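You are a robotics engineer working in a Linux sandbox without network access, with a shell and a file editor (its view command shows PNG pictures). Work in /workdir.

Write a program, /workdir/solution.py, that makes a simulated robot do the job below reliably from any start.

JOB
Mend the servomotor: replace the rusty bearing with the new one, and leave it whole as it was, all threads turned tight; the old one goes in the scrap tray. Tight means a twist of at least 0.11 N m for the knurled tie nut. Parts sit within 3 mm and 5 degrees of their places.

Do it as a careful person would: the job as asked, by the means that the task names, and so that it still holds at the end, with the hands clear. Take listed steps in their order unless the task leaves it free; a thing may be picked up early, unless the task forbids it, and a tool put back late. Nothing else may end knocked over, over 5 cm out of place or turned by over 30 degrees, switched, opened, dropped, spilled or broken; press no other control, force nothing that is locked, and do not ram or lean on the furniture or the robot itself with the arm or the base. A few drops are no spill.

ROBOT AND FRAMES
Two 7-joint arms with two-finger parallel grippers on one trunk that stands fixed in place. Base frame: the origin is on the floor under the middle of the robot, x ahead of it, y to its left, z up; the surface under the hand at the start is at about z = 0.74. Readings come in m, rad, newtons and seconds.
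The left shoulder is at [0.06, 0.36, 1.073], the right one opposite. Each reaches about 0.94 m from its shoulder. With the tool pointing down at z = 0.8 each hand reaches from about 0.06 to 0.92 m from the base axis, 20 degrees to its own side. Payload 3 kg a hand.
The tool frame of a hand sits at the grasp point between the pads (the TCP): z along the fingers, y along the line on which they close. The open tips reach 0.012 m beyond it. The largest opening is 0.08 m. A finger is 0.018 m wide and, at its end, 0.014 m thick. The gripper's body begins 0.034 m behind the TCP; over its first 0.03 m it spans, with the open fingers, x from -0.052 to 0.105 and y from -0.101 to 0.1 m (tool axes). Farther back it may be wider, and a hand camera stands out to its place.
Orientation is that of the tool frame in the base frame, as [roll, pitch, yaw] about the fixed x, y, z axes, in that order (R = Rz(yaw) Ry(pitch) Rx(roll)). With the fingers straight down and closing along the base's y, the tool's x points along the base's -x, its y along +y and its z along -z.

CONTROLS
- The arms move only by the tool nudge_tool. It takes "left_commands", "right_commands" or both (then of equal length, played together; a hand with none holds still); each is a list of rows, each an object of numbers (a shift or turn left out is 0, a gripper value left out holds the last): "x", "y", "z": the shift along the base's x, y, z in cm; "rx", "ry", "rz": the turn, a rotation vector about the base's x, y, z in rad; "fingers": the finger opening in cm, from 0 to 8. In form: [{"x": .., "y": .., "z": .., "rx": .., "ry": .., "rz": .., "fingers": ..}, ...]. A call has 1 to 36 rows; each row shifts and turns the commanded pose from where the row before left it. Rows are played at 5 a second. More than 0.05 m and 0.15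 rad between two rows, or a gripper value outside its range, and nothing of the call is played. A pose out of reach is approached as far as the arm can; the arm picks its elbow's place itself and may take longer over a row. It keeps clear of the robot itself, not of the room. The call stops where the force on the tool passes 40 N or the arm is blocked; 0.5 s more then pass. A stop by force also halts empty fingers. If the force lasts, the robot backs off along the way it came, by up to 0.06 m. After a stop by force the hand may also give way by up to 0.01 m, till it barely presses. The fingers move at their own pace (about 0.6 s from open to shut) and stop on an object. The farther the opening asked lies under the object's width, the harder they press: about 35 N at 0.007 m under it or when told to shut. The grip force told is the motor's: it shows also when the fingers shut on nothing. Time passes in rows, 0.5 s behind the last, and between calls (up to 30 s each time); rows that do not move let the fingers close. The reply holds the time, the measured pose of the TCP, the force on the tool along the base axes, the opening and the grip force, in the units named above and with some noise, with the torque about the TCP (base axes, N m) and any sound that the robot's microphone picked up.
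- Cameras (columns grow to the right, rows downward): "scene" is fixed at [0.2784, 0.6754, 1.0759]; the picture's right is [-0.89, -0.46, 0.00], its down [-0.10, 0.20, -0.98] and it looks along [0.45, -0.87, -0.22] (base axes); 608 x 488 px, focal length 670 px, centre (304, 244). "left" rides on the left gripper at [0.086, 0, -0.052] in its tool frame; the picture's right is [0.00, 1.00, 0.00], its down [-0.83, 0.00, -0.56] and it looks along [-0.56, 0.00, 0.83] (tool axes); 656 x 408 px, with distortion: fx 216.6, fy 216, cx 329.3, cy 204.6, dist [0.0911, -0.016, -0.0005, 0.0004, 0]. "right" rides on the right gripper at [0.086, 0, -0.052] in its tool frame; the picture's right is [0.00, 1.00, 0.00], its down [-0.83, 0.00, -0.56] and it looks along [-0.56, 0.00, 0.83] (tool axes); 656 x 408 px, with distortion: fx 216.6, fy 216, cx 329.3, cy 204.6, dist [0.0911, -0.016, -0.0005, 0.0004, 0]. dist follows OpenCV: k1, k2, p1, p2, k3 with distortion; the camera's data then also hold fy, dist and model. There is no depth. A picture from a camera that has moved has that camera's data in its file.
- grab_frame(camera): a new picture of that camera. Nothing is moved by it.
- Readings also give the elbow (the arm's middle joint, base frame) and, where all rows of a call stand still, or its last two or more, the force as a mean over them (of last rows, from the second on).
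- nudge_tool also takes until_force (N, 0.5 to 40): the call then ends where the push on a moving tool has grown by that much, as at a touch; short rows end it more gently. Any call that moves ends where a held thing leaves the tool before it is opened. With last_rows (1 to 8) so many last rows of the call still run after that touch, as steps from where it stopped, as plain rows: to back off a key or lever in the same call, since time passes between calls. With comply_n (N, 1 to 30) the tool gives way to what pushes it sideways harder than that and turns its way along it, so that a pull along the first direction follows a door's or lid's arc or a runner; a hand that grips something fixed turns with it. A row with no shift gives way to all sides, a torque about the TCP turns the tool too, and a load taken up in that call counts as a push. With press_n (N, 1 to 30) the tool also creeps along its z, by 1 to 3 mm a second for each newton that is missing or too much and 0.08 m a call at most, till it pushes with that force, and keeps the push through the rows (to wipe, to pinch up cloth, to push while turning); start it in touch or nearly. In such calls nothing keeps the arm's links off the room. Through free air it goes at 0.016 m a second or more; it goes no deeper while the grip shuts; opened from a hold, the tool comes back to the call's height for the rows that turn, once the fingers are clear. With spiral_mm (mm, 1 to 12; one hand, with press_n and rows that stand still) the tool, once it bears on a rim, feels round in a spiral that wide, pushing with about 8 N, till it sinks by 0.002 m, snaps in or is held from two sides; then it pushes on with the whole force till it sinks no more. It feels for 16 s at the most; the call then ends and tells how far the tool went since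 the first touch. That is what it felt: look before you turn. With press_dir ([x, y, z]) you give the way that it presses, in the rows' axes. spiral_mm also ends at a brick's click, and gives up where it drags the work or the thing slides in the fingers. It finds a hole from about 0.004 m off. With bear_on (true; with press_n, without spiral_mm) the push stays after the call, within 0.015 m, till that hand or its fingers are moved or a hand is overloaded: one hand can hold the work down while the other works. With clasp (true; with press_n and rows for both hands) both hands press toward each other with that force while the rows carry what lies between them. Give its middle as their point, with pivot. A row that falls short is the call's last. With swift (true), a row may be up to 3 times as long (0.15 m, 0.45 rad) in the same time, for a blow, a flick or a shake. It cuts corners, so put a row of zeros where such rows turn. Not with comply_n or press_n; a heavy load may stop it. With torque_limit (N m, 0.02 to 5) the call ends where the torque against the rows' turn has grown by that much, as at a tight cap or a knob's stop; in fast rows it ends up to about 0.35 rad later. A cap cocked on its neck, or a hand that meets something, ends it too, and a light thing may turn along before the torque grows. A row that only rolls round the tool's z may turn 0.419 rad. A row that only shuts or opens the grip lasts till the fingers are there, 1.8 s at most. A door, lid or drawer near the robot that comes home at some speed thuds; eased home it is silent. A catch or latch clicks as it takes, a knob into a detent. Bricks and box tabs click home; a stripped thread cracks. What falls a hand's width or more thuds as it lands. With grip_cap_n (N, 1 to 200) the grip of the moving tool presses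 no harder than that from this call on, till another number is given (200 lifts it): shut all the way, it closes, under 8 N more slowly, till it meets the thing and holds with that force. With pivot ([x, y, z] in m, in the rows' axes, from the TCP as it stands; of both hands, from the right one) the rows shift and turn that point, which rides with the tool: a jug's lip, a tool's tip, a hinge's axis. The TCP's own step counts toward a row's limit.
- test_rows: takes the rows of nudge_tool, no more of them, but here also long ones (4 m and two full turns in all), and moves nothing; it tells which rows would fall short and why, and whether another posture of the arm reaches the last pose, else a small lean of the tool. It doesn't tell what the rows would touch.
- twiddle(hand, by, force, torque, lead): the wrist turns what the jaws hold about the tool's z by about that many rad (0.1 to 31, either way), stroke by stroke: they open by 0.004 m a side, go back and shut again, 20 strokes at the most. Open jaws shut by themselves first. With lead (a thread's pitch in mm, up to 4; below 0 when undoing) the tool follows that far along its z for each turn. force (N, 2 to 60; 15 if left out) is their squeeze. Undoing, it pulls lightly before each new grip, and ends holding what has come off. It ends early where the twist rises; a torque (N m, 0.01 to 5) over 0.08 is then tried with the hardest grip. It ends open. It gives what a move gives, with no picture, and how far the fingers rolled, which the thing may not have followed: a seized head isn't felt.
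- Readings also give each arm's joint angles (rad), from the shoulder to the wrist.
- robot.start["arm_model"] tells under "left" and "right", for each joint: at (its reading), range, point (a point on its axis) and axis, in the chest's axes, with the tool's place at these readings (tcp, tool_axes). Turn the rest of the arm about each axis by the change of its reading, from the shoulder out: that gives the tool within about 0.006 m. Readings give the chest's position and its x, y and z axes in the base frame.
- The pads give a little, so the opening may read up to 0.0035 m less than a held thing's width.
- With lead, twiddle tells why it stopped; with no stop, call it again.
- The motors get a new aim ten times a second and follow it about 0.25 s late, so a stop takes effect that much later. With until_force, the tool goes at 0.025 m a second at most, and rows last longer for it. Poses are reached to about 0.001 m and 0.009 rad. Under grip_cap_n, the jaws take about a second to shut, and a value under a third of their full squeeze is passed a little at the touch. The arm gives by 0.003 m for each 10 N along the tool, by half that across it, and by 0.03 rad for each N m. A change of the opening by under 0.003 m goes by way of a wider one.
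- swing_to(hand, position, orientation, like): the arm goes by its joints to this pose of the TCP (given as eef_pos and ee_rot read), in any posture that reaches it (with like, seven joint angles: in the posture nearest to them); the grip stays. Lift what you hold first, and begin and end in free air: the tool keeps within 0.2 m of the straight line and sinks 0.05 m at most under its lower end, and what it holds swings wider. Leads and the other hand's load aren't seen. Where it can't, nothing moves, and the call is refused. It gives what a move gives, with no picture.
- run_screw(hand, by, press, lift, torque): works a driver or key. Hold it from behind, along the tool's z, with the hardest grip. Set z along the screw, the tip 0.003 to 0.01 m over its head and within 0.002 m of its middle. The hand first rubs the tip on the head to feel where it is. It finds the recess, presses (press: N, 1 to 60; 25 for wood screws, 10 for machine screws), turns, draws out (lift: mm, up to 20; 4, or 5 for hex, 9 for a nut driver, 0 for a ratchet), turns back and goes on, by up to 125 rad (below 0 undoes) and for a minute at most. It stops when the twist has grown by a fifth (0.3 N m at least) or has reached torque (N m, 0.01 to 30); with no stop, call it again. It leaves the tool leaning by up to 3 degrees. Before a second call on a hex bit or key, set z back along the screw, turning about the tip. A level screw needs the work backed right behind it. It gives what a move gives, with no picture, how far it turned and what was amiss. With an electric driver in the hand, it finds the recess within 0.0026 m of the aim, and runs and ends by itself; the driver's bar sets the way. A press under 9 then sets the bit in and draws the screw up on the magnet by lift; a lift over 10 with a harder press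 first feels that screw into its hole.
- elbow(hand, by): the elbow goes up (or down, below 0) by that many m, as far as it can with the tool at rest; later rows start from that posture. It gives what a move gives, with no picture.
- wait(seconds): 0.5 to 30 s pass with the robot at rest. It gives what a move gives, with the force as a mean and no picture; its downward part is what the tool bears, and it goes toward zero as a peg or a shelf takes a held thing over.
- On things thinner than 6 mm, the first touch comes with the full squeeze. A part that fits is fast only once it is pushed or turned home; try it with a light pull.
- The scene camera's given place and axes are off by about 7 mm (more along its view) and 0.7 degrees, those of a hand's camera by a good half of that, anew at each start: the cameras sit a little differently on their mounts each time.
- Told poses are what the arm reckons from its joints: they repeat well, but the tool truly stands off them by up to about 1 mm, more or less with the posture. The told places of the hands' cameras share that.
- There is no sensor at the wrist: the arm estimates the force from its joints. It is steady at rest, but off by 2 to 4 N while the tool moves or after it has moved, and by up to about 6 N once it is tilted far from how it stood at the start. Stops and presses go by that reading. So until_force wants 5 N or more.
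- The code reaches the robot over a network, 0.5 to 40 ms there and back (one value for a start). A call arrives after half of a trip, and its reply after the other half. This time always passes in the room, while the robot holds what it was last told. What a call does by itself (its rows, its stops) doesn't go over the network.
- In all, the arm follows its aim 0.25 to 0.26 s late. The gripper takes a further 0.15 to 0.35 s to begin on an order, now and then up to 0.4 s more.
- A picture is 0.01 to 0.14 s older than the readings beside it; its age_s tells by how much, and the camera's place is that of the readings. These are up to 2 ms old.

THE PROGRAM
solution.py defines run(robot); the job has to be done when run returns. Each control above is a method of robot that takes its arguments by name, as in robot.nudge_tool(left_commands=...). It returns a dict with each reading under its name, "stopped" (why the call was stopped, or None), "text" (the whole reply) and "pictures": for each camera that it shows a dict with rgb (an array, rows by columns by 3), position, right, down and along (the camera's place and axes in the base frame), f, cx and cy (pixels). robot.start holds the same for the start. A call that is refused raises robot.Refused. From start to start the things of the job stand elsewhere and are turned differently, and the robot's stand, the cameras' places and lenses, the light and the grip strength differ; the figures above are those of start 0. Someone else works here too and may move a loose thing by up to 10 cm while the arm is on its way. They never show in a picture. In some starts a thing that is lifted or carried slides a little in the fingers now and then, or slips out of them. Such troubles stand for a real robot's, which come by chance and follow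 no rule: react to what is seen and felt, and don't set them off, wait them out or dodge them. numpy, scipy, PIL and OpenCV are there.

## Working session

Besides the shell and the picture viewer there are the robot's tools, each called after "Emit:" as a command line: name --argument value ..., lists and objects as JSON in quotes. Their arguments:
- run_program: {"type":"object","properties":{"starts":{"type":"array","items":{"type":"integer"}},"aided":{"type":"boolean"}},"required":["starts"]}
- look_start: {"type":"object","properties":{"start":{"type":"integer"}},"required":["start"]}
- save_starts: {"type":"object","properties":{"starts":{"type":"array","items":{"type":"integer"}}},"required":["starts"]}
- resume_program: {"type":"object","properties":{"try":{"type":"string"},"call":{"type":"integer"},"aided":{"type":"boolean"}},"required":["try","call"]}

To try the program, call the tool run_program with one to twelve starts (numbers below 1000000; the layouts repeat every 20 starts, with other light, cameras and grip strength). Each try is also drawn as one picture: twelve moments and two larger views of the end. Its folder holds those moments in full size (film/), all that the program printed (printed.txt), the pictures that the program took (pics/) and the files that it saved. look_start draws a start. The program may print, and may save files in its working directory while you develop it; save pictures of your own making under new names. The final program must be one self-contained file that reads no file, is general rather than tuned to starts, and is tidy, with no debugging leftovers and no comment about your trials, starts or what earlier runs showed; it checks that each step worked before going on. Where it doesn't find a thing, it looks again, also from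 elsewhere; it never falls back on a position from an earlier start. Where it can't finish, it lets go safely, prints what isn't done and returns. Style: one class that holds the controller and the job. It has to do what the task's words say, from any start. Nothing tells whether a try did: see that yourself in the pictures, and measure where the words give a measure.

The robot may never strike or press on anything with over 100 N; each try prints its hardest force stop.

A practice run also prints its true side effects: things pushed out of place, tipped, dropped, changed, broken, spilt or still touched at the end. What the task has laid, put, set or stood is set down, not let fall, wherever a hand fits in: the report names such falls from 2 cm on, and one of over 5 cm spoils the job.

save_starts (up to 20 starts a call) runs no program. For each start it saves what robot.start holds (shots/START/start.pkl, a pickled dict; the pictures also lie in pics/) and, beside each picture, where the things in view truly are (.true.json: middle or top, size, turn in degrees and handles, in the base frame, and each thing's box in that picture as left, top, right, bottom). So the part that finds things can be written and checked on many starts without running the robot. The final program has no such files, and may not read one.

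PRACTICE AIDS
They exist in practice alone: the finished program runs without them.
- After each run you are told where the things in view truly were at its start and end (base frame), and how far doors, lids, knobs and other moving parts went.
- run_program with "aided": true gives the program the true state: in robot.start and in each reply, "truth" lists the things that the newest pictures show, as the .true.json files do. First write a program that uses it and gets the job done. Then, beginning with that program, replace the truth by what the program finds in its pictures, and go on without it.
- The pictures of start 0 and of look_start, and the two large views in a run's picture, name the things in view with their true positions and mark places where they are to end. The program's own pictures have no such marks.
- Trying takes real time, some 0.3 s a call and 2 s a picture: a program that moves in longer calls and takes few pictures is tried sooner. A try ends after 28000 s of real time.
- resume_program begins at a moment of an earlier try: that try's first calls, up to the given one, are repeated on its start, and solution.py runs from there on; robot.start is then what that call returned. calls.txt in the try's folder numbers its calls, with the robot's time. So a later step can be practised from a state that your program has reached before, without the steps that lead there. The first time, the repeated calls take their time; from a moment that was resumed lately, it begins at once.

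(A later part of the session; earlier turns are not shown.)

```bash
cd /workdir/runs; ls -lt --time-style=full-iso | head -10; cut -c1-150 *_start8/printed.txt
```

```text
total 80
drwxr-xr-x 4 agent agent 4096 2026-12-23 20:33:18.802092393 +0000 014_start8
drwxr-xr-x 4 agent agent 4096 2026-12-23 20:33:18.754092391 +0000 014_start5
drwxr-xr-x 4 agent agent 4096 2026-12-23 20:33:17.810092351 +0000 014_start0
drwxr-xr-x 4 agent agent 4096 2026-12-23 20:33:12.018092107 +0000 014_start2
drwxr-xr-x 4 agent agent 4096 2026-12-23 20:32:58.202091524 +0000 014_start1
drwxr-xr-x 4 agent agent 4096 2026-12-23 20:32:56.730091462 +0000 014_start7
drwxr-xr-x 4 agent agent 4096 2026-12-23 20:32:56.446091450 +0000 014_start4
drwxr-xr-x 4 agent agent 4096 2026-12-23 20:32:53.890091342 +0000 014_start6
drwxr-xr-x 4 agent agent 4096 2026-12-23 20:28:54.338081238 +0000 013_start3
nudge_tool{} t=3.5 p=[672.5 -85.5 960. ] e=[0.5 0.5 0. ] yaw=-28.6 tilt=[-0.31  0.27] F=[-1.4, -0.7, -0.4] M=[0.14, -0.14, -0.11] w=0.08 g=0.0 stop=No
     T a0 motor service stand [0.672, -0.086, 0.785] [0.14, 0.11, 0.09] -105.0 0 [0.74, 0.83]
nudge_tool{} t=5.6 p=[672.7 -85.6 890.2] e=[0.7 0.4 0.2] yaw=30.3 tilt=[-0.21 -0.1 ] F=[0.1, -0.6, -1.4] M=[0.09, -0.06, -0.04] w=0.08 g=0.0 stop=None
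nudge_tool{} t=6.8 p=[671.5 -86.1 880.2] e=[-0.5 -0.1  0.2] yaw=29.8 tilt=[-19.27 -11.15] F=[0.0, -0.6, 0.5] M=[0.27, -0.03, -0.23] w=0.08 g=0.1 stop=
nudge_tool{} t=8.1 p=[672.5 -85.5 870.6] e=[0.5 0.5 0.6] yaw=30.1 tilt=[ 0.   -0.24] F=[-0.7, -1.2, -0.8] M=[0.22, 0.03, -0.07] w=0.08 g=0.1 stop=None
nudge_tool{} t=9.8 p=[672.  -85.7 870.7] e=[0.  0.3 0.7] yaw=-60.1 tilt=[0.18 0.1 ] F=[-0.1, -0.7, -0.7] M=[0.19, -0.07, -0.13] w=0.0501 g=0.1 stop=No
nudge_tool{} t=11.2 p=[672.1 -84.7 870.5] e=[0.1 1.3 0.5] yaw=-150.7 tilt=[ 0.04 -0.08] F=[-0.4, -0.5, -0.2] M=[0.01, -0.17, -0.14] w=0.08 g=0.0 stop=
nudge_tool{} t=13.5 p=[672.4 -85.4 870.2] e=[0.4 0.6 0.2] yaw=30.3 tilt=[-0.1   0.18] F=[-1.6, -0.5, 0.1] M=[0.11, -0.24, -0.07] w=0.0346 g=0.1 stop=N
nudge_tool{} t=14.7 p=[672.  -85.6 843.4] e=[0.  0.4 0.4] yaw=30.1 tilt=[-0.05  0.21] F=[-1.0, 0.1, 0.7] M=[0.06, -0.2, 0.04] w=0.0346 g=0.0 stop=None
nudge_tool{} t=15.8 p=[672.1 -85.7 843.6] e=[0.1 0.3 0.6] yaw=30.1 tilt=[-0.05  0.21] F=[-0.9, 0.2, 0.9] M=[0.03, -0.24, 0.0] w=0.019 g=23.2 stop=None
nudge_tool{} t=16.8 p=[672.1 -85.7 843.6] e=[0.1 0.3 0.6] yaw=30.1 tilt=[-0.05  0.21] F=[-1.1, 0.6, 0.6] M=[-0.01, -0.23, -0.01] w=0.035 g=0.0 stop=No
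nudge_tool{} t=17.7 p=[672.  -85.4 900.3] e=[0.  0.6 0.3] yaw=30.1 tilt=[-0.05  0.21] F=[-1.3, -0.2, 0.2] M=[0.01, -0.16, -0.09] w=0.035 g=0.2 stop=No
nudge_tool{} t=19.6 p=[650.  212.8 900.6] e=[ 0.  -0.2  0.6] yaw=-0.1 tilt=[-0.11 -0.21] F=[0.6, -1.4, 0.5] M=[0.28, 0.0, -0.09] w=0.08 g=0.0 stop=Non
     T a7 new bearing [0.606, 0.132, 0.758] [0.022, 0.022, 0.007] -78.0 0 [0.755, 0.762]
     T a7 motor parts board [0.65, 0.213, 0.75] [0.22, 0.22, 0.021] -78.0 0 [0.74, 0.761]
nudge_tool{} t=25.3 p=[672.5 -87.6 891.6] e=[ 0.5 -1.6  1.6] yaw=30.0 tilt=[-0.14  0.02] F=[-0.7, 0.5, 0.2] M=[-0.04, -0.02, -0.06] w=0.08 g=0.1 stop=
     T r0 motor service stand [0.672, -0.086, 0.785] [0.14, 0.11, 0.09] -105.0 0 [0.74, 0.83]
     T r0 scrap tray [0.667, -0.307, 0.752] [0.11, 0.09, 0.024] -96.0 0 [0.74, 0.764]
[[0.278, 0.583, 0.159, 1.723, -0.113, 0.848, -0.037], [2.618, -4.014]]
```

```bash
cd /workdir; ls; ls dev runs; cat dev/base.py; cat dev/geo.py; cat dev/mont.py
```

```text
dev
pics
runs
shots
solution.py
start0
dev:
base.py
c1.py
e1.py
e10.py
e11.py
e12.py
e2.py
e3.py
e4.py
e5.py
e6.py
e7.py
e8.py
e9.py
geo.py
mont.py

runs:
002_start3
003_start3
004_start3
005_start3
006_start3
007_start3
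008_start3
009_start3
010_start3
011_start3
012_start3
013_start3
014_start0
014_start1
014_start2
014_start4
014_start5
014_start6
014_start7
014_start8
import numpy as np, cv2, pickle, math
from scipy.spatial.transform import Rotation as Rot
Z=np.array([0,0,1.])
def R_of(rpy): return Rot.from_euler('xyz', rpy).as_matrix()
def down(yaw=0.0, pitch=0.0):
    return Rot.from_euler('z', yaw).as_matrix() @ np.diag([-1.,1,-1]) @ Rot.from_euler('y', pitch).as_matrix()
def yaw_of(R): return math.atan2(-R[1,0],-R[0,0])
def wrap(a,c=0,per=2*np.pi): return c+(a-c+per/2)%per-per/2

class Dev:
    def __init__(s, robot, h='left'):
        s.r=robot; s.last=robot.start; s.h=h
        s.cmd={k:[s.pose(k)[0],wrap(yaw_of(s.pose(k)[1]),-1.6 if k=='left' else 0),0.0] for k in ('left','right')}
    def call(s, name, show=True, **k):
        s.last=getattr(s.r,name)(**k)
        if show: s.brief(name+str({a:b for a,b in k.items() if 'commands' not in a}))
        return s.last
    def brief(s,tag=''):
        L=s.last; h=s.h
        p,R=s.pose(h)
        extra=[l[:150] for l in L['text'].split('\n') if not l.startswith(('left','right','chest','time','truth','stop'))]
        tilt=np.degrees(R[:2,2]).round(2)
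        print(f"{tag} t={L['time']} p={(p*1000).round(1)} e={((p-s.cmd[h][0])*1000).round(1)} yaw={np.degrees(yaw_of(R)):.1f} tilt={tilt} F={L[h+'_force']} M={L[h+'_moment']} w={L[h+'_grip_width']} g={L[h+'_grasp_force']} stop={str(L['stopped'])[:110]} {extra}")
    def pose(s,h=None):
        h=h or s.h
        return np.array(s.last[h+'_eef_pos']), R_of(s.last[h+'_ee_rot'])
    def rows(s,rows,show=True,**k): return s.call('nudge_tool',show=show,**{s.h+'_commands':rows},**k)
    def move(s,p=None,yaw=None,pitch=0.0,f=None,step=0.045,astep=0.14,show=True,still=0,**k):
        p0,y0,q0=s.cmd[s.h]
        p=p0 if p is None else np.array(p,float); yaw=y0 if yaw is None else yaw
        if np.allclose(p[:2],p0[:2]) and pitch==q0==0 and abs(p[2]-p0[2])<0.002: astep=0.41
        n=max(1,int(np.ceil(max(np.linalg.norm(p-p0)/step,np.hypot(yaw-y0,pitch-q0)/astep))))
        rows=[]
        for i in range(n):
            Ra=down(y0+(yaw-y0)*i/n,q0+(pitch-q0)*i/n); Rb=down(y0+(yaw-y0)*(i+1)/n,q0+(pitch-q0)*(i+1)/n)
            rv=Rot.from_matrix(Rb@Ra.T).as_rotvec(); d=(p-p0)*100/n
            row=dict(x=d[0],y=d[1],z=d[2],rx=rv[0],ry=rv[1],rz=rv[2])
            if f is not None: row['fingers']=f*100
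            rows.append(row)
        rows+=[{'x':0}]*still
        s.cmd[s.h]=[p,yaw,pitch]
        while rows:
            s.rows(rows[:36],show=show,**k); rows=rows[36:]
            if s.last['stopped']:
                if not show: s.brief('STOP')
                q,R=s.pose(); d=p-p0
                s.cmd[s.h]=[p0+d*((q-p0)@d)/(d@d) if 'until_force' in k else q,wrap(yaw_of(R),(yaw+y0)/2),pitch]
                break
        return s.last
    def dz(s,dz,step=0.01,**k): return s.move(s.cmd[s.h][0]+Z*dz,step=step,**k)
    def grip(s,f,**k): return s.rows([{'fingers':f*100}],**k)
    def snap(s,name,cam=None,truth=None):
        cam=cam or s.h
        r=s.r.grab_frame(camera=cam)
        p=r['pictures'][cam]
        s.truth=r.get('truth')
        pickle.dump(dict(pic=p,hand=cam,read={k:v for k,v in s.last.items() if k!='pictures'},now={k:v for k,v in r.items() if k!='pictures'},truth=r.get('truth')),open(name+'.pkl','wb'))
        if truth is not None:
            for t in s.truth or []:
                if 'centre' in t and 'size' in t and any(w in t['name'] for w in truth): print('     T',name,t['name'],t['centre'],t['size'],t['yaw'],t['tilt'],t['foot_top_z'])
        return p
    def thing(s,name,src=None):
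        return [t for t in (src or s.r.start['truth']) if t['name']==name and 'centre' in t]
import numpy as np, cv2, pickle
def load(f): return pickle.load(open(f,'rb'))
def proj(pic,P):
    P=np.asarray(P,float); d=P-np.array(pic['position'])
    x=d@np.array(pic['right']); y=d@np.array(pic['down']); z=d@np.array(pic['along'])
    x=x/z;y=y/z
    if 'dist' in pic:
        k1,k2,p1,p2,k3=pic['dist']; r2=x*x+y*y; g=1+k1*r2+k2*r2**2+k3*r2**3
        x,y=x*g+2*p1*x*y+p2*(r2+2*x*x), y*g+p1*(r2+2*y*y)+2*p2*x*y
    return np.stack([pic['cx']+pic['f']*x, pic['cy']+pic.get('fy',pic['f'])*y],-1)
def ortho(pic,c,yaw,half,res,z):
    n=int(2*half/res); u=(np.arange(n)-n/2+.5)*res
    U,V=np.meshgrid(u,-u)
    P=np.stack([c[0]+U*np.cos(yaw)-V*np.sin(yaw),c[1]+U*np.sin(yaw)+V*np.cos(yaw),U*0+z],-1)
    q=proj(pic,P).astype(np.float32)
    return cv2.remap(pic['rgb'],q[...,0],q[...,1],cv2.INTER_CUBIC)
import sys,pickle,cv2,numpy as np
# usage: mont.py out cols scale crop(x0,y0,x1,y1|-) files...
out,cols,scale,crop=sys.argv[1],int(sys.argv[2]),float(sys.argv[3]),sys.argv[4]
ims=[]
for f in sys.argv[5:]:
    im=pickle.load(open(f,'rb'))['pic']['rgb'][:,:,::-1] if f.endswith('pkl') else cv2.imread(f)
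    if crop!='-':
        x0,y0,x1,y1=map(int,crop.split(',')); im=im[y0:y1,x0:x1]
    im=cv2.resize(np.ascontiguousarray(im),None,fx=scale,fy=scale,interpolation=cv2.INTER_CUBIC if scale>=1 else cv2.INTER_AREA)
    cv2.putText(im,'/'.join(f.split('/')[-2:])[-28:],(3,12),0,0.4,(0,255,255),1)
    ims.append(im)
h=max(i.shape[0] for i in ims); w=max(i.shape[1] for i in ims)
rows=(len(ims)+cols-1)//cols
M=np.zeros((rows*h,cols*w,3),np.uint8)
for k,i in enumerate(ims): M[(k//cols)*h:(k//cols)*h+i.shape[0],(k%cols)*w:(k%cols)*w+i.shape[1]]=i
cv2.imwrite(out,M)
```

```bash
cd /workdir; cat dev/c1.py; ls runs/014_start0 runs/014_start0/pics; cat shots/0/pics/000_left.true.json | head -150; cat shots/0/pics/000_left.json
```

```text
def run(robot):
    d=Dev(robot,'right')
    def motor():
        T=d.truth
        c=np.mean([t['centre'] for t in T if t['name'] in('belt pulley','knurled tie nut','motor service stand','motor front cap')],0); c[2]=0
        return c,np.radians(d.thing('motor service stand',T)[0]['yaw'])
    d.truth=robot.start['truth']
    m,sy=motor()
    d.move([0.45,-0.45,1.05],show=False); d.h='left'
    diag=wrap(sy+np.radians(135),-0.8,np.pi)
    d.move(m+Z*0.96,-0.5)
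    d.snap('a0',truth=['stand']); m,sy=motor()
    d.move(m+Z*0.89,diag)
    d.snap('a1')
    d.move(m+Z*0.88,diag,pitch=0.4)
    d.snap('a2')
    d.move(m+Z*0.87,diag); d.move(yaw=diag-np.pi/2,f=0.05,still=2)
    d.snap('a3')
    d.move(yaw=diag+np.pi/2 if diag<-0.6 else diag-np.pi,f=0.08)
    d.snap('a4')
    d.move(yaw=diag,f=0.035)
    d.snap('a5')
    d.move(m+Z*0.843,step=0.01); d.grip(0)
    d.snap('a6')
    d.grip(0.035); d.move(m+Z*0.90,f=0.035)
    b=np.array(d.thing('motor parts board')[0]['centre'])
    d.move([b[0],b[1],0.90],0,f=0.08)
    d.snap('a7',truth=['board','new'])
    d.move([0.45,0.45,1.0],show=False)
    d.h='right'
    d.move(m+Z*0.89,wrap(diag,0.5,np.pi))
    d.snap('r0',truth=['stand','tray'])
    print([d.last[k] for k in d.last if 'allow' in k or 'right_joint' in k])
runs/014_start0:
a0.pkl
a1.pkl
a2.pkl
a3.pkl
a4.pkl
a5.pkl
a6.pkl
a7.pkl
calls.txt
film
film.png
pics
printed.txt
r0.pkl
solution.py

runs/014_start0/pics:
000_left.json
000_left.png
000_right.json
000_right.png
000_scene.json
000_scene.png
003_left.json
003_left.png
006_left.json
006_left.png
008_left.json
008_left.png
011_left.json
011_left.png
014_left.json
014_left.png
016_left.json
016_left.png
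019_left.json
019_left.png
024_left.json
024_left.png
028_right.json
028_right.png
{"time_s": 0.0, "things": [{"name": "motor service stand", "centre": [0.671, -0.03, 0.785], "size": [0.14, 0.11, 0.09], "yaw": -88.0, "tilt": 0, "foot_top_z": [0.74, 0.83], "box": [109, 131, 228, 198]}, {"name": "new bearing", "centre": [0.61, 0.169, 0.758], "size": [0.022, 0.022, 0.007], "yaw": -89.0, "tilt": 0, "foot_top_z": [0.755, 0.762], "box": [279, 128, 293, 144]}, {"name": "motor front cap", "centre": [0.671, -0.03, 0.813], "size": [0.058, 0.058, 0.022], "yaw": -88.0, "tilt": 0, "foot_top_z": [0.802, 0.823], "box": [114, 164, 182, 206]}, {"name": "knurled tie nut", "centre": [0.693, -0.006, 0.831], "size": [0.017, 0.017, 0.019], "yaw": -88.0, "tilt": 0, "foot_top_z": [0.822, 0.841], "box": [155, 199, 174, 214]}, {"name": "knurled tie nut", "centre": [0.648, -0.055, 0.831], "size": [0.017, 0.017, 0.019], "yaw": -88.0, "tilt": 0, "foot_top_z": [0.822, 0.841], "box": [98, 170, 123, 187]}, {"name": "belt pulley", "centre": [0.671, -0.03, 0.837], "size": [0.02, 0.02, 0.018], "yaw": -88.0, "tilt": 0, "foot_top_z": [0.828, 0.846], "box": [124, 185, 150, 204]}, {"name": "scrap tray", "top": [0.666, -0.265, 0.744], "size": [0.1, 0.08], "yaw": -76.0}, {"name": "motor parts board", "centre": [0.669, 0.24, 0.75], "size": [0.22, 0.22, 0.021], "yaw": -89.0, "tilt": 0, "foot_top_z": [0.74, 0.761], "box": [255, 95, 404, 218]}, {"name": "scrap tray", "centre": [0.666, -0.265, 0.752], "size": [0.11, 0.09, 0.024], "yaw": -76.0, "tilt": 0, "foot_top_z": [0.74, 0.764], "box": [-17, 126, 82, 199]}, {"name": "blue shop towel", "centre": [0.619, 0.482, 0.756], "corners": [[0.525, 0.519, 0.746], [0.545, 0.396, 0.741], [0.679, 0.427, 0.765], [0.66, 0.567, 0.755]], "top_z": 0.793, "own_corners": [[0.639, 0.469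, 0.741], [0.676, 0.534, 0.756], [0.671, 0.525, 0.763], [0.545, 0.396, 0.741]], "lies_open": 0.27, "box": [433, 48, 563, 181]}]}{"position": [0.5034, 0.2382, 1.1102], "right": [0.0005, 1.0, -0.0006], "down": [0.8276, -0.0001, 0.5612], "along": [0.5612, -0.0008, -0.8276], "f": 216.6, "cx": 329.3, "cy": 204.6, "fy": 216.0, "dist": [0.0911, -0.016, -0.0005, 0.0004, 0], "model": "radial", "age_s": 0.027}
```

```bash
cd /workdir; mkdir -p /tmp/v; python dev/mont.py /tmp/v/a.png 3 1 - runs/014_start0/{a0,a1,a2,a3,a4,a5,a6,a7,r0}.pkl; python dev/mont.py /tmp/v/b.png 3 1 - runs/014_start{1,2,4,5,6,7}/a1.pkl runs/014_start{1,2,8}/a7.pkl
```

```text
(no output)
```

View /tmp/v/a.png

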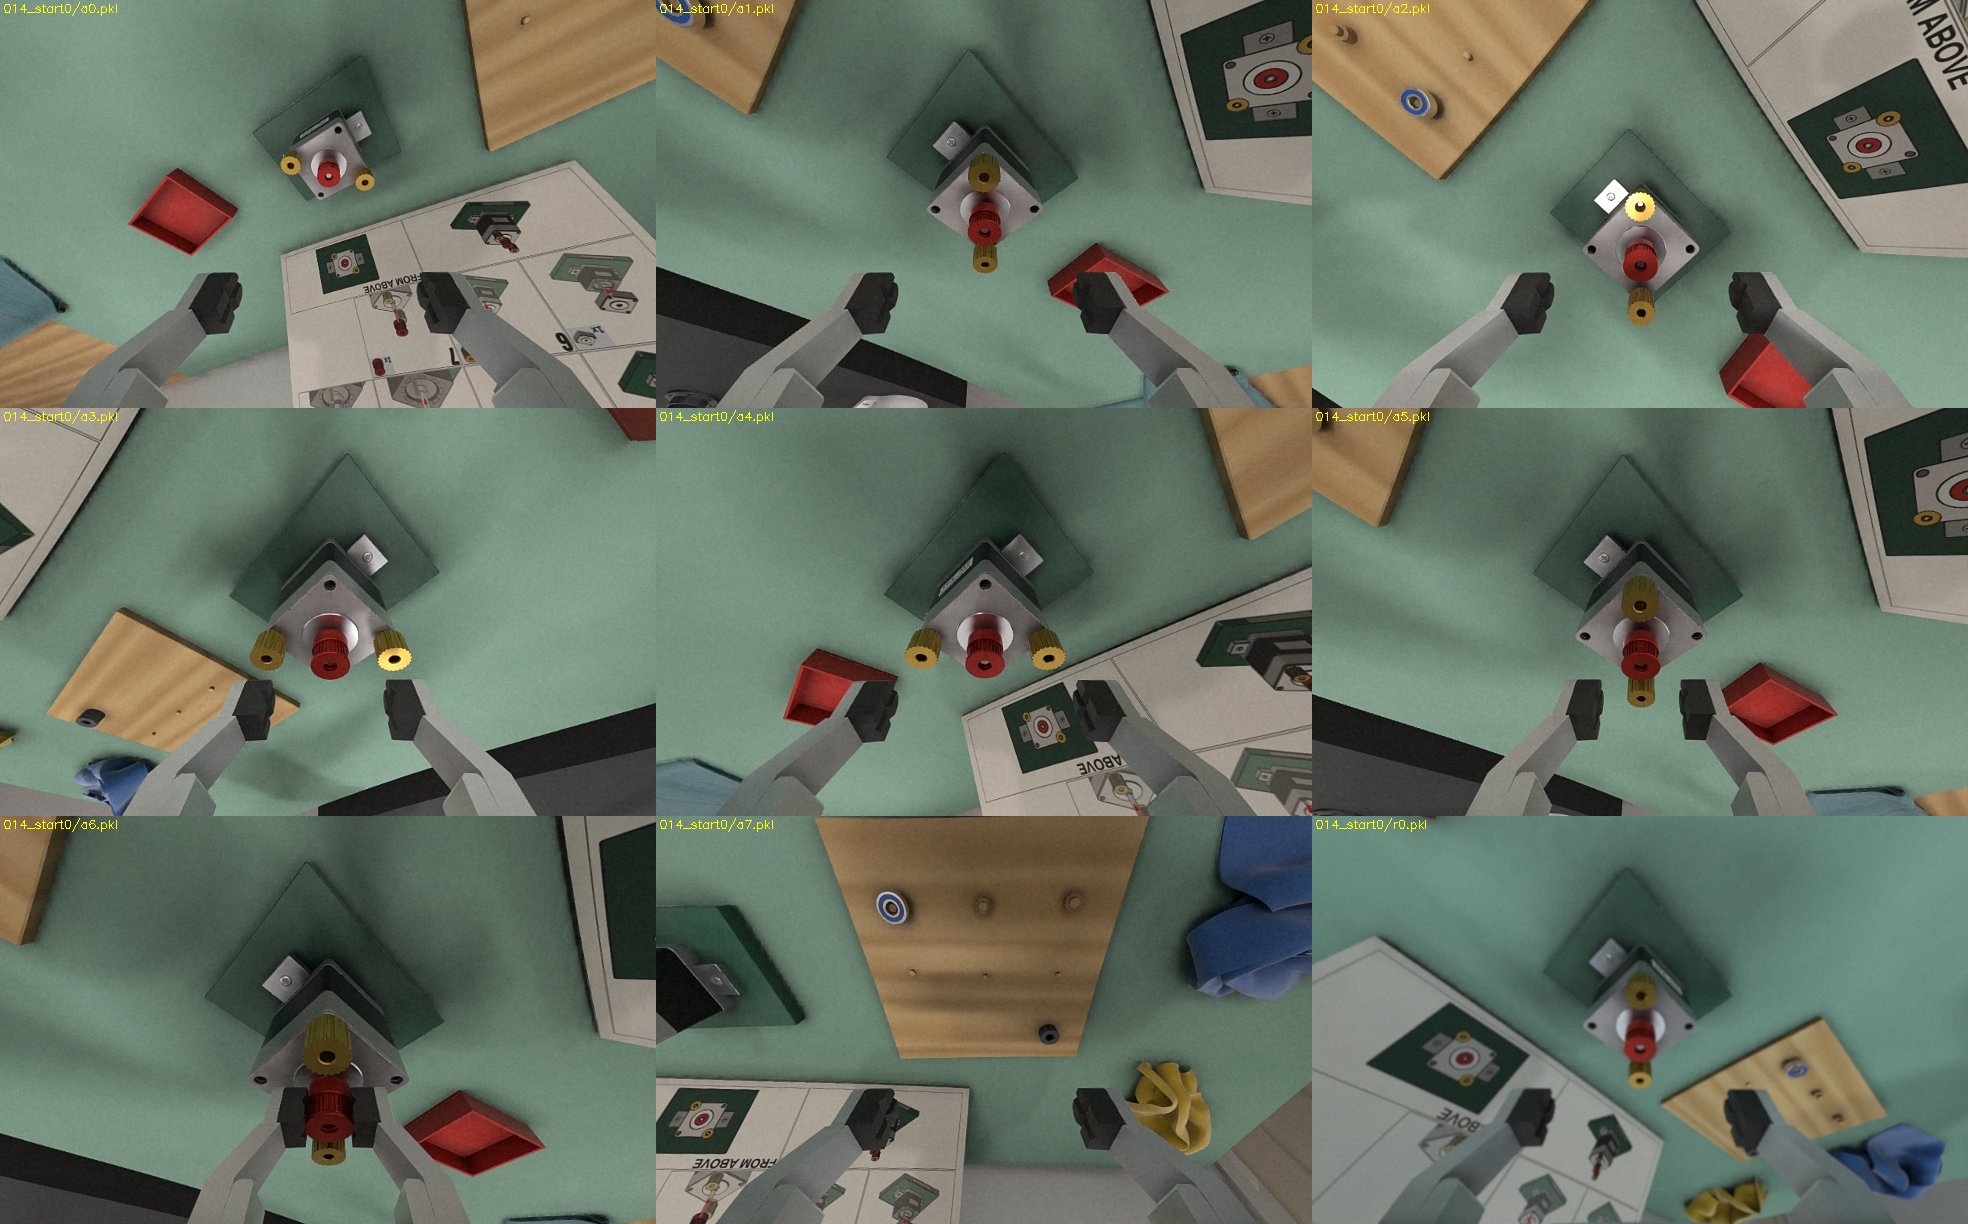

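View /tmp/v/b.png

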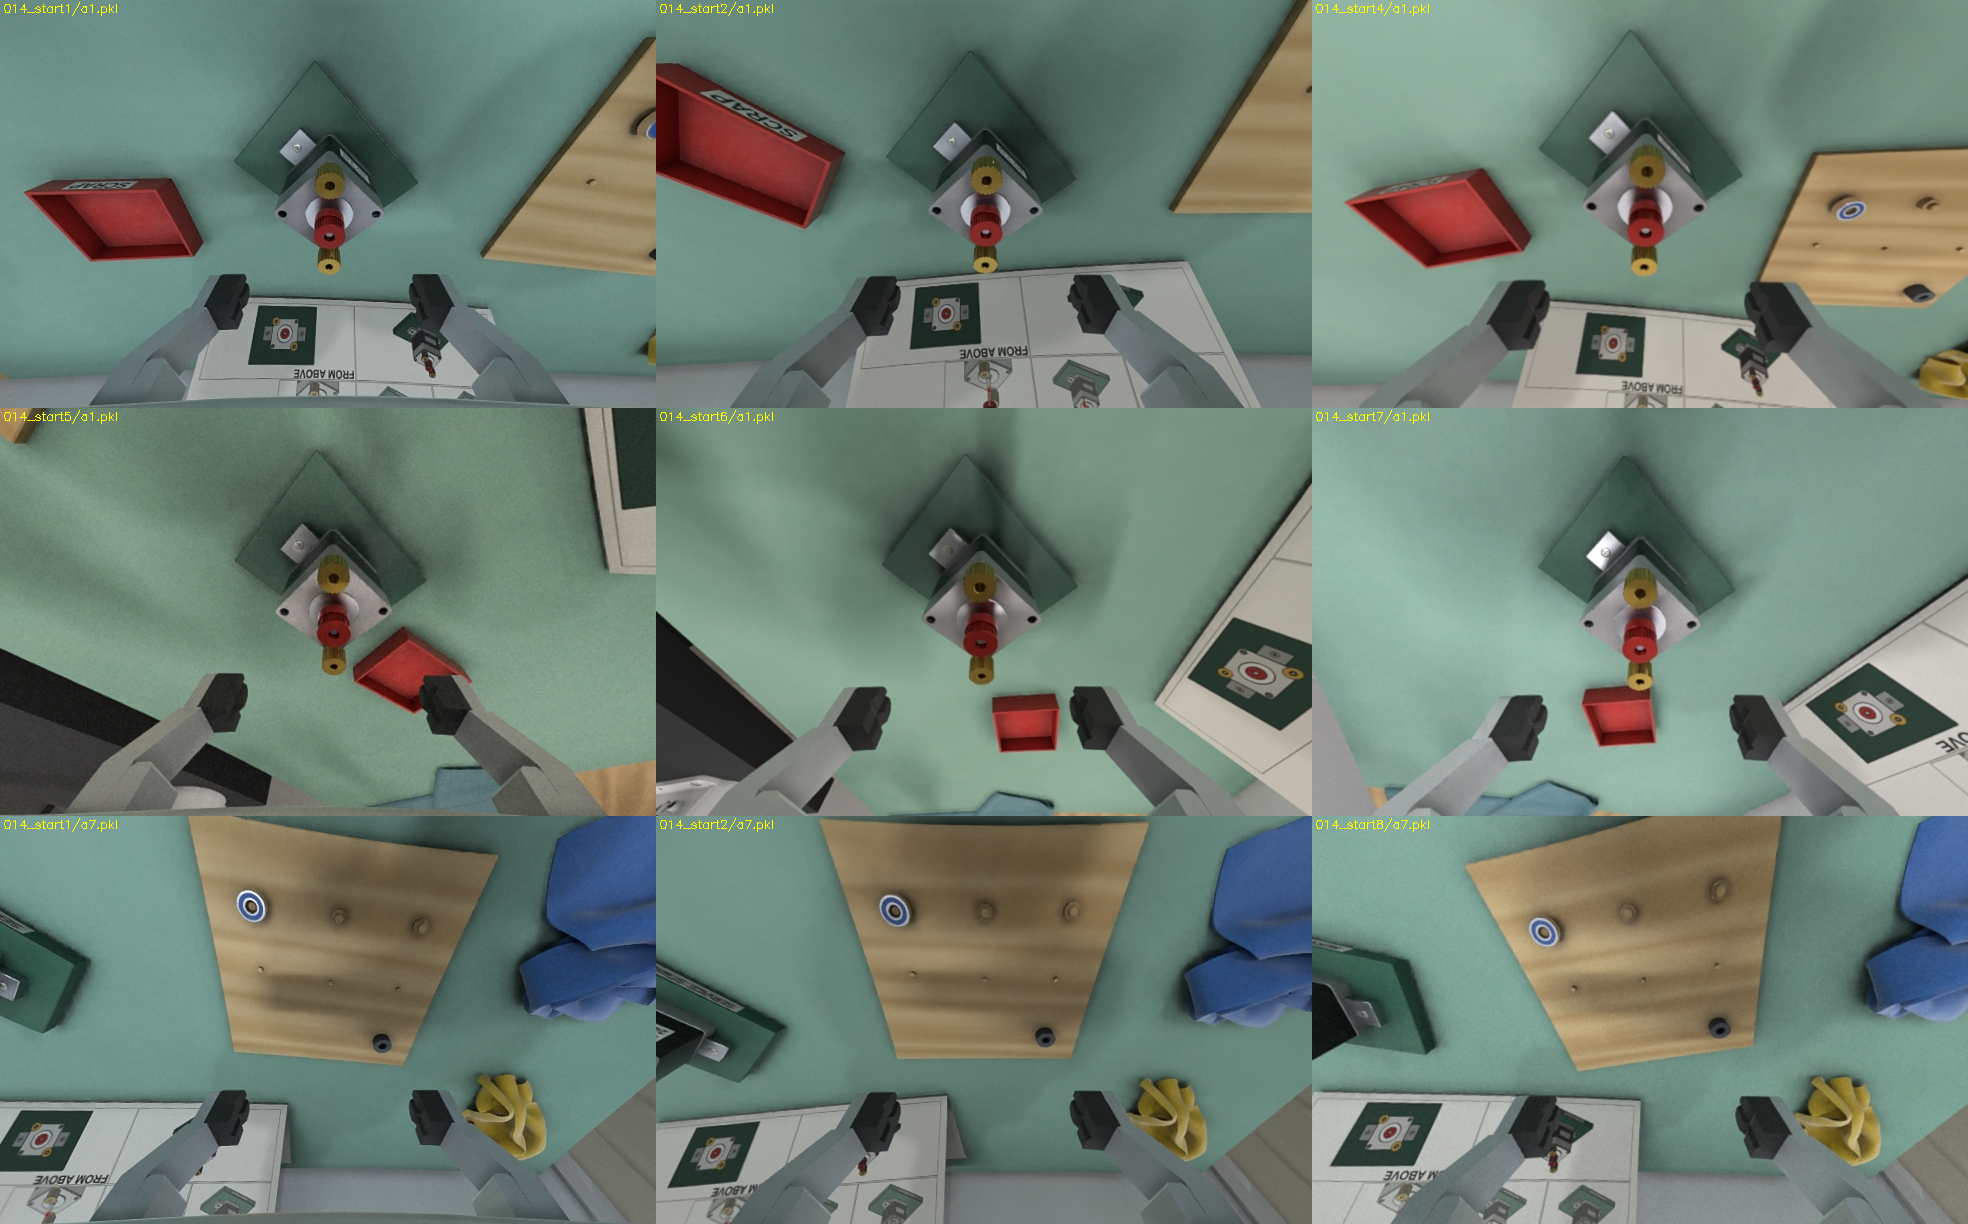

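```bash
cd /workdir; df -h . | tail -1; nproc; for s in 0 4 8; do grep -v '^ ' runs/014_start$s/printed.txt | cut -c1-175 | sed 's/nudge_tool//; s/stop=None//' ; echo; done | head -50; cat dev/e9.py | head -60
```

```text
/dev/vda        252G  1.7G   80G   3% /
2
{} t=3.5 p=[671.  -30.1 961. ] e=[0.2 0.1 1. ] yaw=-28.6 tilt=[-0.1   0.29] F=[0.2, 0.1, 0.9] M=[-0.02, 0.08, 0.04] w=0.08 g=0.0  []
{} t=6.9 p=[671.2 -30.  890.6] e=[0.4 0.2 0.6] yaw=-133.0 tilt=[0.09 0.23] F=[0.1, -0.5, 2.3] M=[0.24, 0.02, 0.28] w=0.08 g=0.0  []
{} t=8.2 p=[671.2 -29.9 880.9] e=[0.4 0.3 0.9] yaw=-133.1 tilt=[15.32 16.22] F=[-1.5, 2.3, 1.8] M=[-0.13, -0.18, -0.09] w=0.08 g=0.2  []
{} t=9.4 p=[671.3 -30.5 871. ] e=[ 0.5 -0.3  1. ] yaw=-133.0 tilt=[-0.07  0.06] F=[1.0, 0.8, 1.0] M=[-0.18, 0.07, 0.15] w=0.08 g=0.1  []
{} t=11.2 p=[671.  -30.  870.3] e=[0.2 0.2 0.3] yaw=137.1 tilt=[ 0.06 -0.1 ] F=[0.2, 0.8, 1.1] M=[0.0, -0.07, 0.03] w=0.05 g=0.1  []
{} t=13.3 p=[670.6 -30.  871.1] e=[-0.2  0.2  1.1] yaw=-42.3 tilt=[ 0.02 -0.14] F=[1.6, 1.2, 1.3] M=[-0.06, 0.16, 0.01] w=0.08 g=0.0  []
{} t=15.2 p=[671.  -29.7 870.3] e=[0.2 0.5 0.3] yaw=-132.9 tilt=[-0.14 -0.02] F=[-0.1, -0.3, 0.5] M=[0.12, -0.06, 0.01] w=0.035 g=0.0  []
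{} t=16.4 p=[671.2 -30.  843.3] e=[0.4 0.2 0.3] yaw=-132.9 tilt=[-0.14 -0.02] F=[0.5, 0.9, 2.0] M=[-0.07, -0.08, 0.21] w=0.035 g=0.0  []
{} t=17.6 p=[671.2 -30.  843.3] e=[0.4 0.2 0.3] yaw=-132.9 tilt=[-0.05 -0.11] F=[-0.1, 0.2, 2.9] M=[0.02, -0.15, 0.14] w=0.0187 g=35.1  []
{} t=18.8 p=[671.2 -30.  843.3] e=[0.4 0.2 0.3] yaw=-132.9 tilt=[-0.05 -0.11] F=[0.1, 0.1, 2.9] M=[0.06, -0.08, 0.16] w=0.0347 g=0.0  []
{} t=19.7 p=[671.4 -29.8 900.8] e=[0.6 0.4 0.8] yaw=-132.9 tilt=[-0.05 -0.11] F=[-0.3, -0.2, -0.3] M=[0.18, -0.02, -0.1] w=0.0347 g=0.0  []
{} t=23.6 p=[669.2 240.7 900.3] e=[0.2 0.7 0.3] yaw=0.1 tilt=[ 0.   -0.09] F=[1.2, 0.3, 0.6] M=[0.01, -0.05, 0.0] w=0.08 g=0.0  []
{} t=28.9 p=[670.7 -29.9 890.3] e=[-0.1  0.3  0.3] yaw=47.1 tilt=[-0.01 -0.15] F=[-0.5, 1.3, 0.9] M=[-0.2, -0.08, -0.06] w=0.08 g=0.1  []
[[0.342, 0.654, 0.182, 1.606, -0.143, 0.895, -0.244], [2.793, -3.84]]

{} t=3.2 p=[ 608.5 -117.6  960.4] e=[0.3 0.4 0.4] yaw=-28.5 tilt=[0.15 0.28] F=[-1.3, 0.1, -0.5] M=[-0.09, -0.16, 0.13] w=0.08 g=0.0  []
{} t=4.6 p=[ 608.2 -118.1  889.9] e=[ 0.  -0.1 -0.1] yaw=2.3 tilt=[-0.12  0.09] F=[-1.2, 0.9, -0.2] M=[-0.04, 0.07, 0.0] w=0.08 g=0.1  []
{} t=5.8 p=[ 608.  -117.7  879.6] e=[-0.2  0.3 -0.4] yaw=2.2 tilt=[-22.3   -0.66] F=[-1.6, 1.5, 0.4] M=[-0.14, 0.06, 0.21] w=0.08 g=0.1  []
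{} t=7.0 p=[ 608.7 -118.1  870.1] e=[ 0.5 -0.1  0.1] yaw=2.0 tilt=[0.11 0.21] F=[-1.2, 0.6, -0.8] M=[-0.1, 0.15, 0.19] w=0.08 g=0.0  []
{} t=8.8 p=[ 608.  -118.1  869.9] e=[-0.2 -0.1 -0.1] yaw=-87.9 tilt=[-0.1   0.11] F=[0.1, 2.0, -0.1] M=[-0.2, 0.0, 0.03] w=0.0499 g=0.1  []
{} t=10.1 p=[ 607.9 -118.   869.7] e=[-0.3  0.  -0.3] yaw=-178.4 tilt=[ 0.12 -0.09] F=[-0.6, 0.8, 0.9] M=[0.06, 0.05, 0.17] w=0.08 g=0.0  []
{} t=12.2 p=[ 609.  -117.8  870.1] e=[0.8 0.2 0.1] yaw=2.7 tilt=[ 0.01 -0.21] F=[-2.1, 2.0, -1.3] M=[0.0, -0.16, -0.02] w=0.035 g=0.0  []
{} t=13.3 p=[ 608.3 -118.4  843.2] e=[ 0.1 -0.4  0.2] yaw=2.0 tilt=[ 0.   -0.09] F=[-2.3, 1.5, 1.1] M=[-0.09, 0.01, 0.19] w=0.035 g=0.2  []
{} t=14.5 p=[ 608.4 -118.3  843.1] e=[ 0.2 -0.3  0.1] yaw=2.1 tilt=[ 0.   -0.09] F=[-0.2, 1.2, 0.0] M=[-0.02, 0.19, 0.22] w=0.0189 g=26.7  []
{} t=15.4 p=[ 608.4 -118.3  843.1] e=[ 0.2 -0.3  0.1] yaw=2.1 tilt=[ 0.   -0.09] F=[-0.3, 1.5, -0.1] M=[-0.1, 0.21, 0.21] w=0.0349 g=0.0  []
{} t=16.3 p=[ 608.  -118.3  899.8] e=[-0.2 -0.3 -0.2] yaw=2.1 tilt=[ 0.   -0.09] F=[-0.1, 0.8, 0.1] M=[-0.03, 0.13, 0.14] w=0.0349 g=0.0  []
{} t=18.2 p=[701.5 147.4 900.7] e=[0.5 0.4 0.7] yaw=-0.2 tilt=[-0.12 -0.21] F=[0.4, -0.2, 1.9] M=[0.1, 0.12, 0.16] w=0.08 g=0.0  []
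{} t=23.9 p=[ 609.  -118.8  889.5] e=[ 0.8 -0.8 -0.5] yaw=1.8 tilt=[ 0.   -0.02] F=[-0.2, -0.6, -1.4] M=[0.0, 0.1, 0.01] w=0.08 g=0.1  []
[[0.236, 0.401, 0.183, 2.032, -0.108, 0.717, 0.456], [1.745, -4.712]]

{} t=3.5 p=[672.5 -85.5 960. ] e=[0.5 0.5 0. ] yaw=-28.6 tilt=[-0.31  0.27] F=[-1.4, -0.7, -0.4] M=[0.14, -0.14, -0.11] w=0.08 g=0.0  []
{} t=5.6 p=[672.7 -85.6 890.2] e=[0.7 0.4 0.2] yaw=30.3 tilt=[-0.21 -0.1 ] F=[0.1, -0.6, -1.4] M=[0.09, -0.06, -0.04] w=0.08 g=0.0  []
{} t=6.8 p=[671.5 -86.1 880.2] e=[-0.5 -0.1  0.2] yaw=29.8 tilt=[-19.27 -11.15] F=[0.0, -0.6, 0.5] M=[0.27, -0.03, -0.23] w=0.08 g=0.1  []
{} t=8.1 p=[672.5 -85.5 870.6] e=[0.5 0.5 0.6] yaw=30.1 tilt=[ 0.   -0.24] F=[-0.7, -1.2, -0.8] M=[0.22, 0.03, -0.07] w=0.08 g=0.1  []
{} t=9.8 p=[672.  -85.7 870.7] e=[0.  0.3 0.7] yaw=-60.1 tilt=[0.18 0.1 ] F=[-0.1, -0.7, -0.7] M=[0.19, -0.07, -0.13] w=0.0501 g=0.1  []
{} t=11.2 p=[672.1 -84.7 870.5] e=[0.1 1.3 0.5] yaw=-150.7 tilt=[ 0.04 -0.08] F=[-0.4, -0.5, -0.2] M=[0.01, -0.17, -0.14] w=0.08 g=0.0  []
{} t=13.5 p=[672.4 -85.4 870.2] e=[0.4 0.6 0.2] yaw=30.3 tilt=[-0.1   0.18] F=[-1.6, -0.5, 0.1] M=[0.11, -0.24, -0.07] w=0.0346 g=0.1  []
{} t=14.7 p=[672.  -85.6 843.4] e=[0.  0.4 0.4] yaw=30.1 tilt=[-0.05  0.21] F=[-1.0, 0.1, 0.7] M=[0.06, -0.2, 0.04] w=0.0346 g=0.0  []
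{} t=15.8 p=[672.1 -85.7 843.6] e=[0.1 0.3 0.6] yaw=30.1 tilt=[-0.05  0.21] F=[-0.9, 0.2, 0.9] M=[0.03, -0.24, 0.0] w=0.019 g=23.2  []
{} t=16.8 p=[672.1 -85.7 843.6] e=[0.1 0.3 0.6] yaw=30.1 tilt=[-0.05  0.21] F=[-1.1, 0.6, 0.6] M=[-0.01, -0.23, -0.01] w=0.035 g=0.0  []
{} t=17.7 p=[672.  -85.4 900.3] e=[0.  0.6 0.3] yaw=30.1 tilt=[-0.05  0.21] F=[-1.3, -0.2, 0.2] M=[0.01, -0.16, -0.09] w=0.035 g=0.2  []
{} t=19.6 p=[650.  212.8 900.6] e=[ 0.  -0.2  0.6] yaw=-0.1 tilt=[-0.11 -0.21] F=[0.6, -1.4, 0.5] M=[0.28, 0.0, -0.09] w=0.08 g=0.0  []
{} t=25.3 p=[672.5 -87.6 891.6] e=[ 0.5 -1.6  1.6] yaw=30.0 tilt=[-0.14  0.02] F=[-0.7, 0.5, 0.2] M=[-0.04, -0.02, -0.06] w=0.08 g=0.1  []
[[0.278, 0.583, 0.159, 1.723, -0.113, 0.848, -0.037], [2.618, -4.014]]

def run(robot):
    d=Dev(robot,'left')
    m=np.array([0.5283,-0.0603,0]); b=np.array([0.62,0.268,0]); sy=np.radians(-71); by=np.radians(-100)
    def onb(u,v,z): return b+[u*np.cos(by)-v*np.sin(by),u*np.sin(by)+v*np.cos(by),z]
    diag=sy+np.radians(135)-np.pi
    Z=np.array([0,0,1.])
    d.grip(0.035)
    d.dz(0.06,step=0.03)
    d.move(onb(0,-0.0608,0.88),down(0))
    d.goto(onb(0,-0.0608,0.785),down(0),show=False)
    d.goto(onb(0,-0.0608,0.766),down(0),step=0.01)
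    d.grip(0)
    d.dz(0.12,step=0.04)
    d.move(m+Z*0.88,down(diag))
    d.goto(m+Z*0.858+[0.0015,0,0],down(diag))
    d.snap('s1',truth=['spacer'])
    d.dz(-0.04,step=0.003,until_force=6)
    d.snap('s2',truth=['spacer'])
    d.rows([{'x':0}]*3,press_n=10,spiral_mm=3)
    d.snap('s3',truth=['spacer'])
    d.grip(0.035)
    d.dz(0.06,step=0.03)
    d.snap('s4',truth=['spacer'])
    c=np.array([0.6777,0.2168,0])
    d.move(c+Z*0.88,down(by+np.pi/2),f=0.08)
    d.goto(c+Z*0.79,down(by+np.pi/2),show=False)
    d.goto(c+Z*0.767,down(by+np.pi/2),step=0.01)
    d.grip(0)
    d.dz(0.12,step=0.04)
    d.move(m+Z*0.885,down(sy))
    d.goto(m+Z*0.865,down(sy))
    d.snap('c1',truth=['cap'])
    d.dz(-0.05,step=0.003,until_force=6)
    d.snap('c2',truth=['cap'])
```

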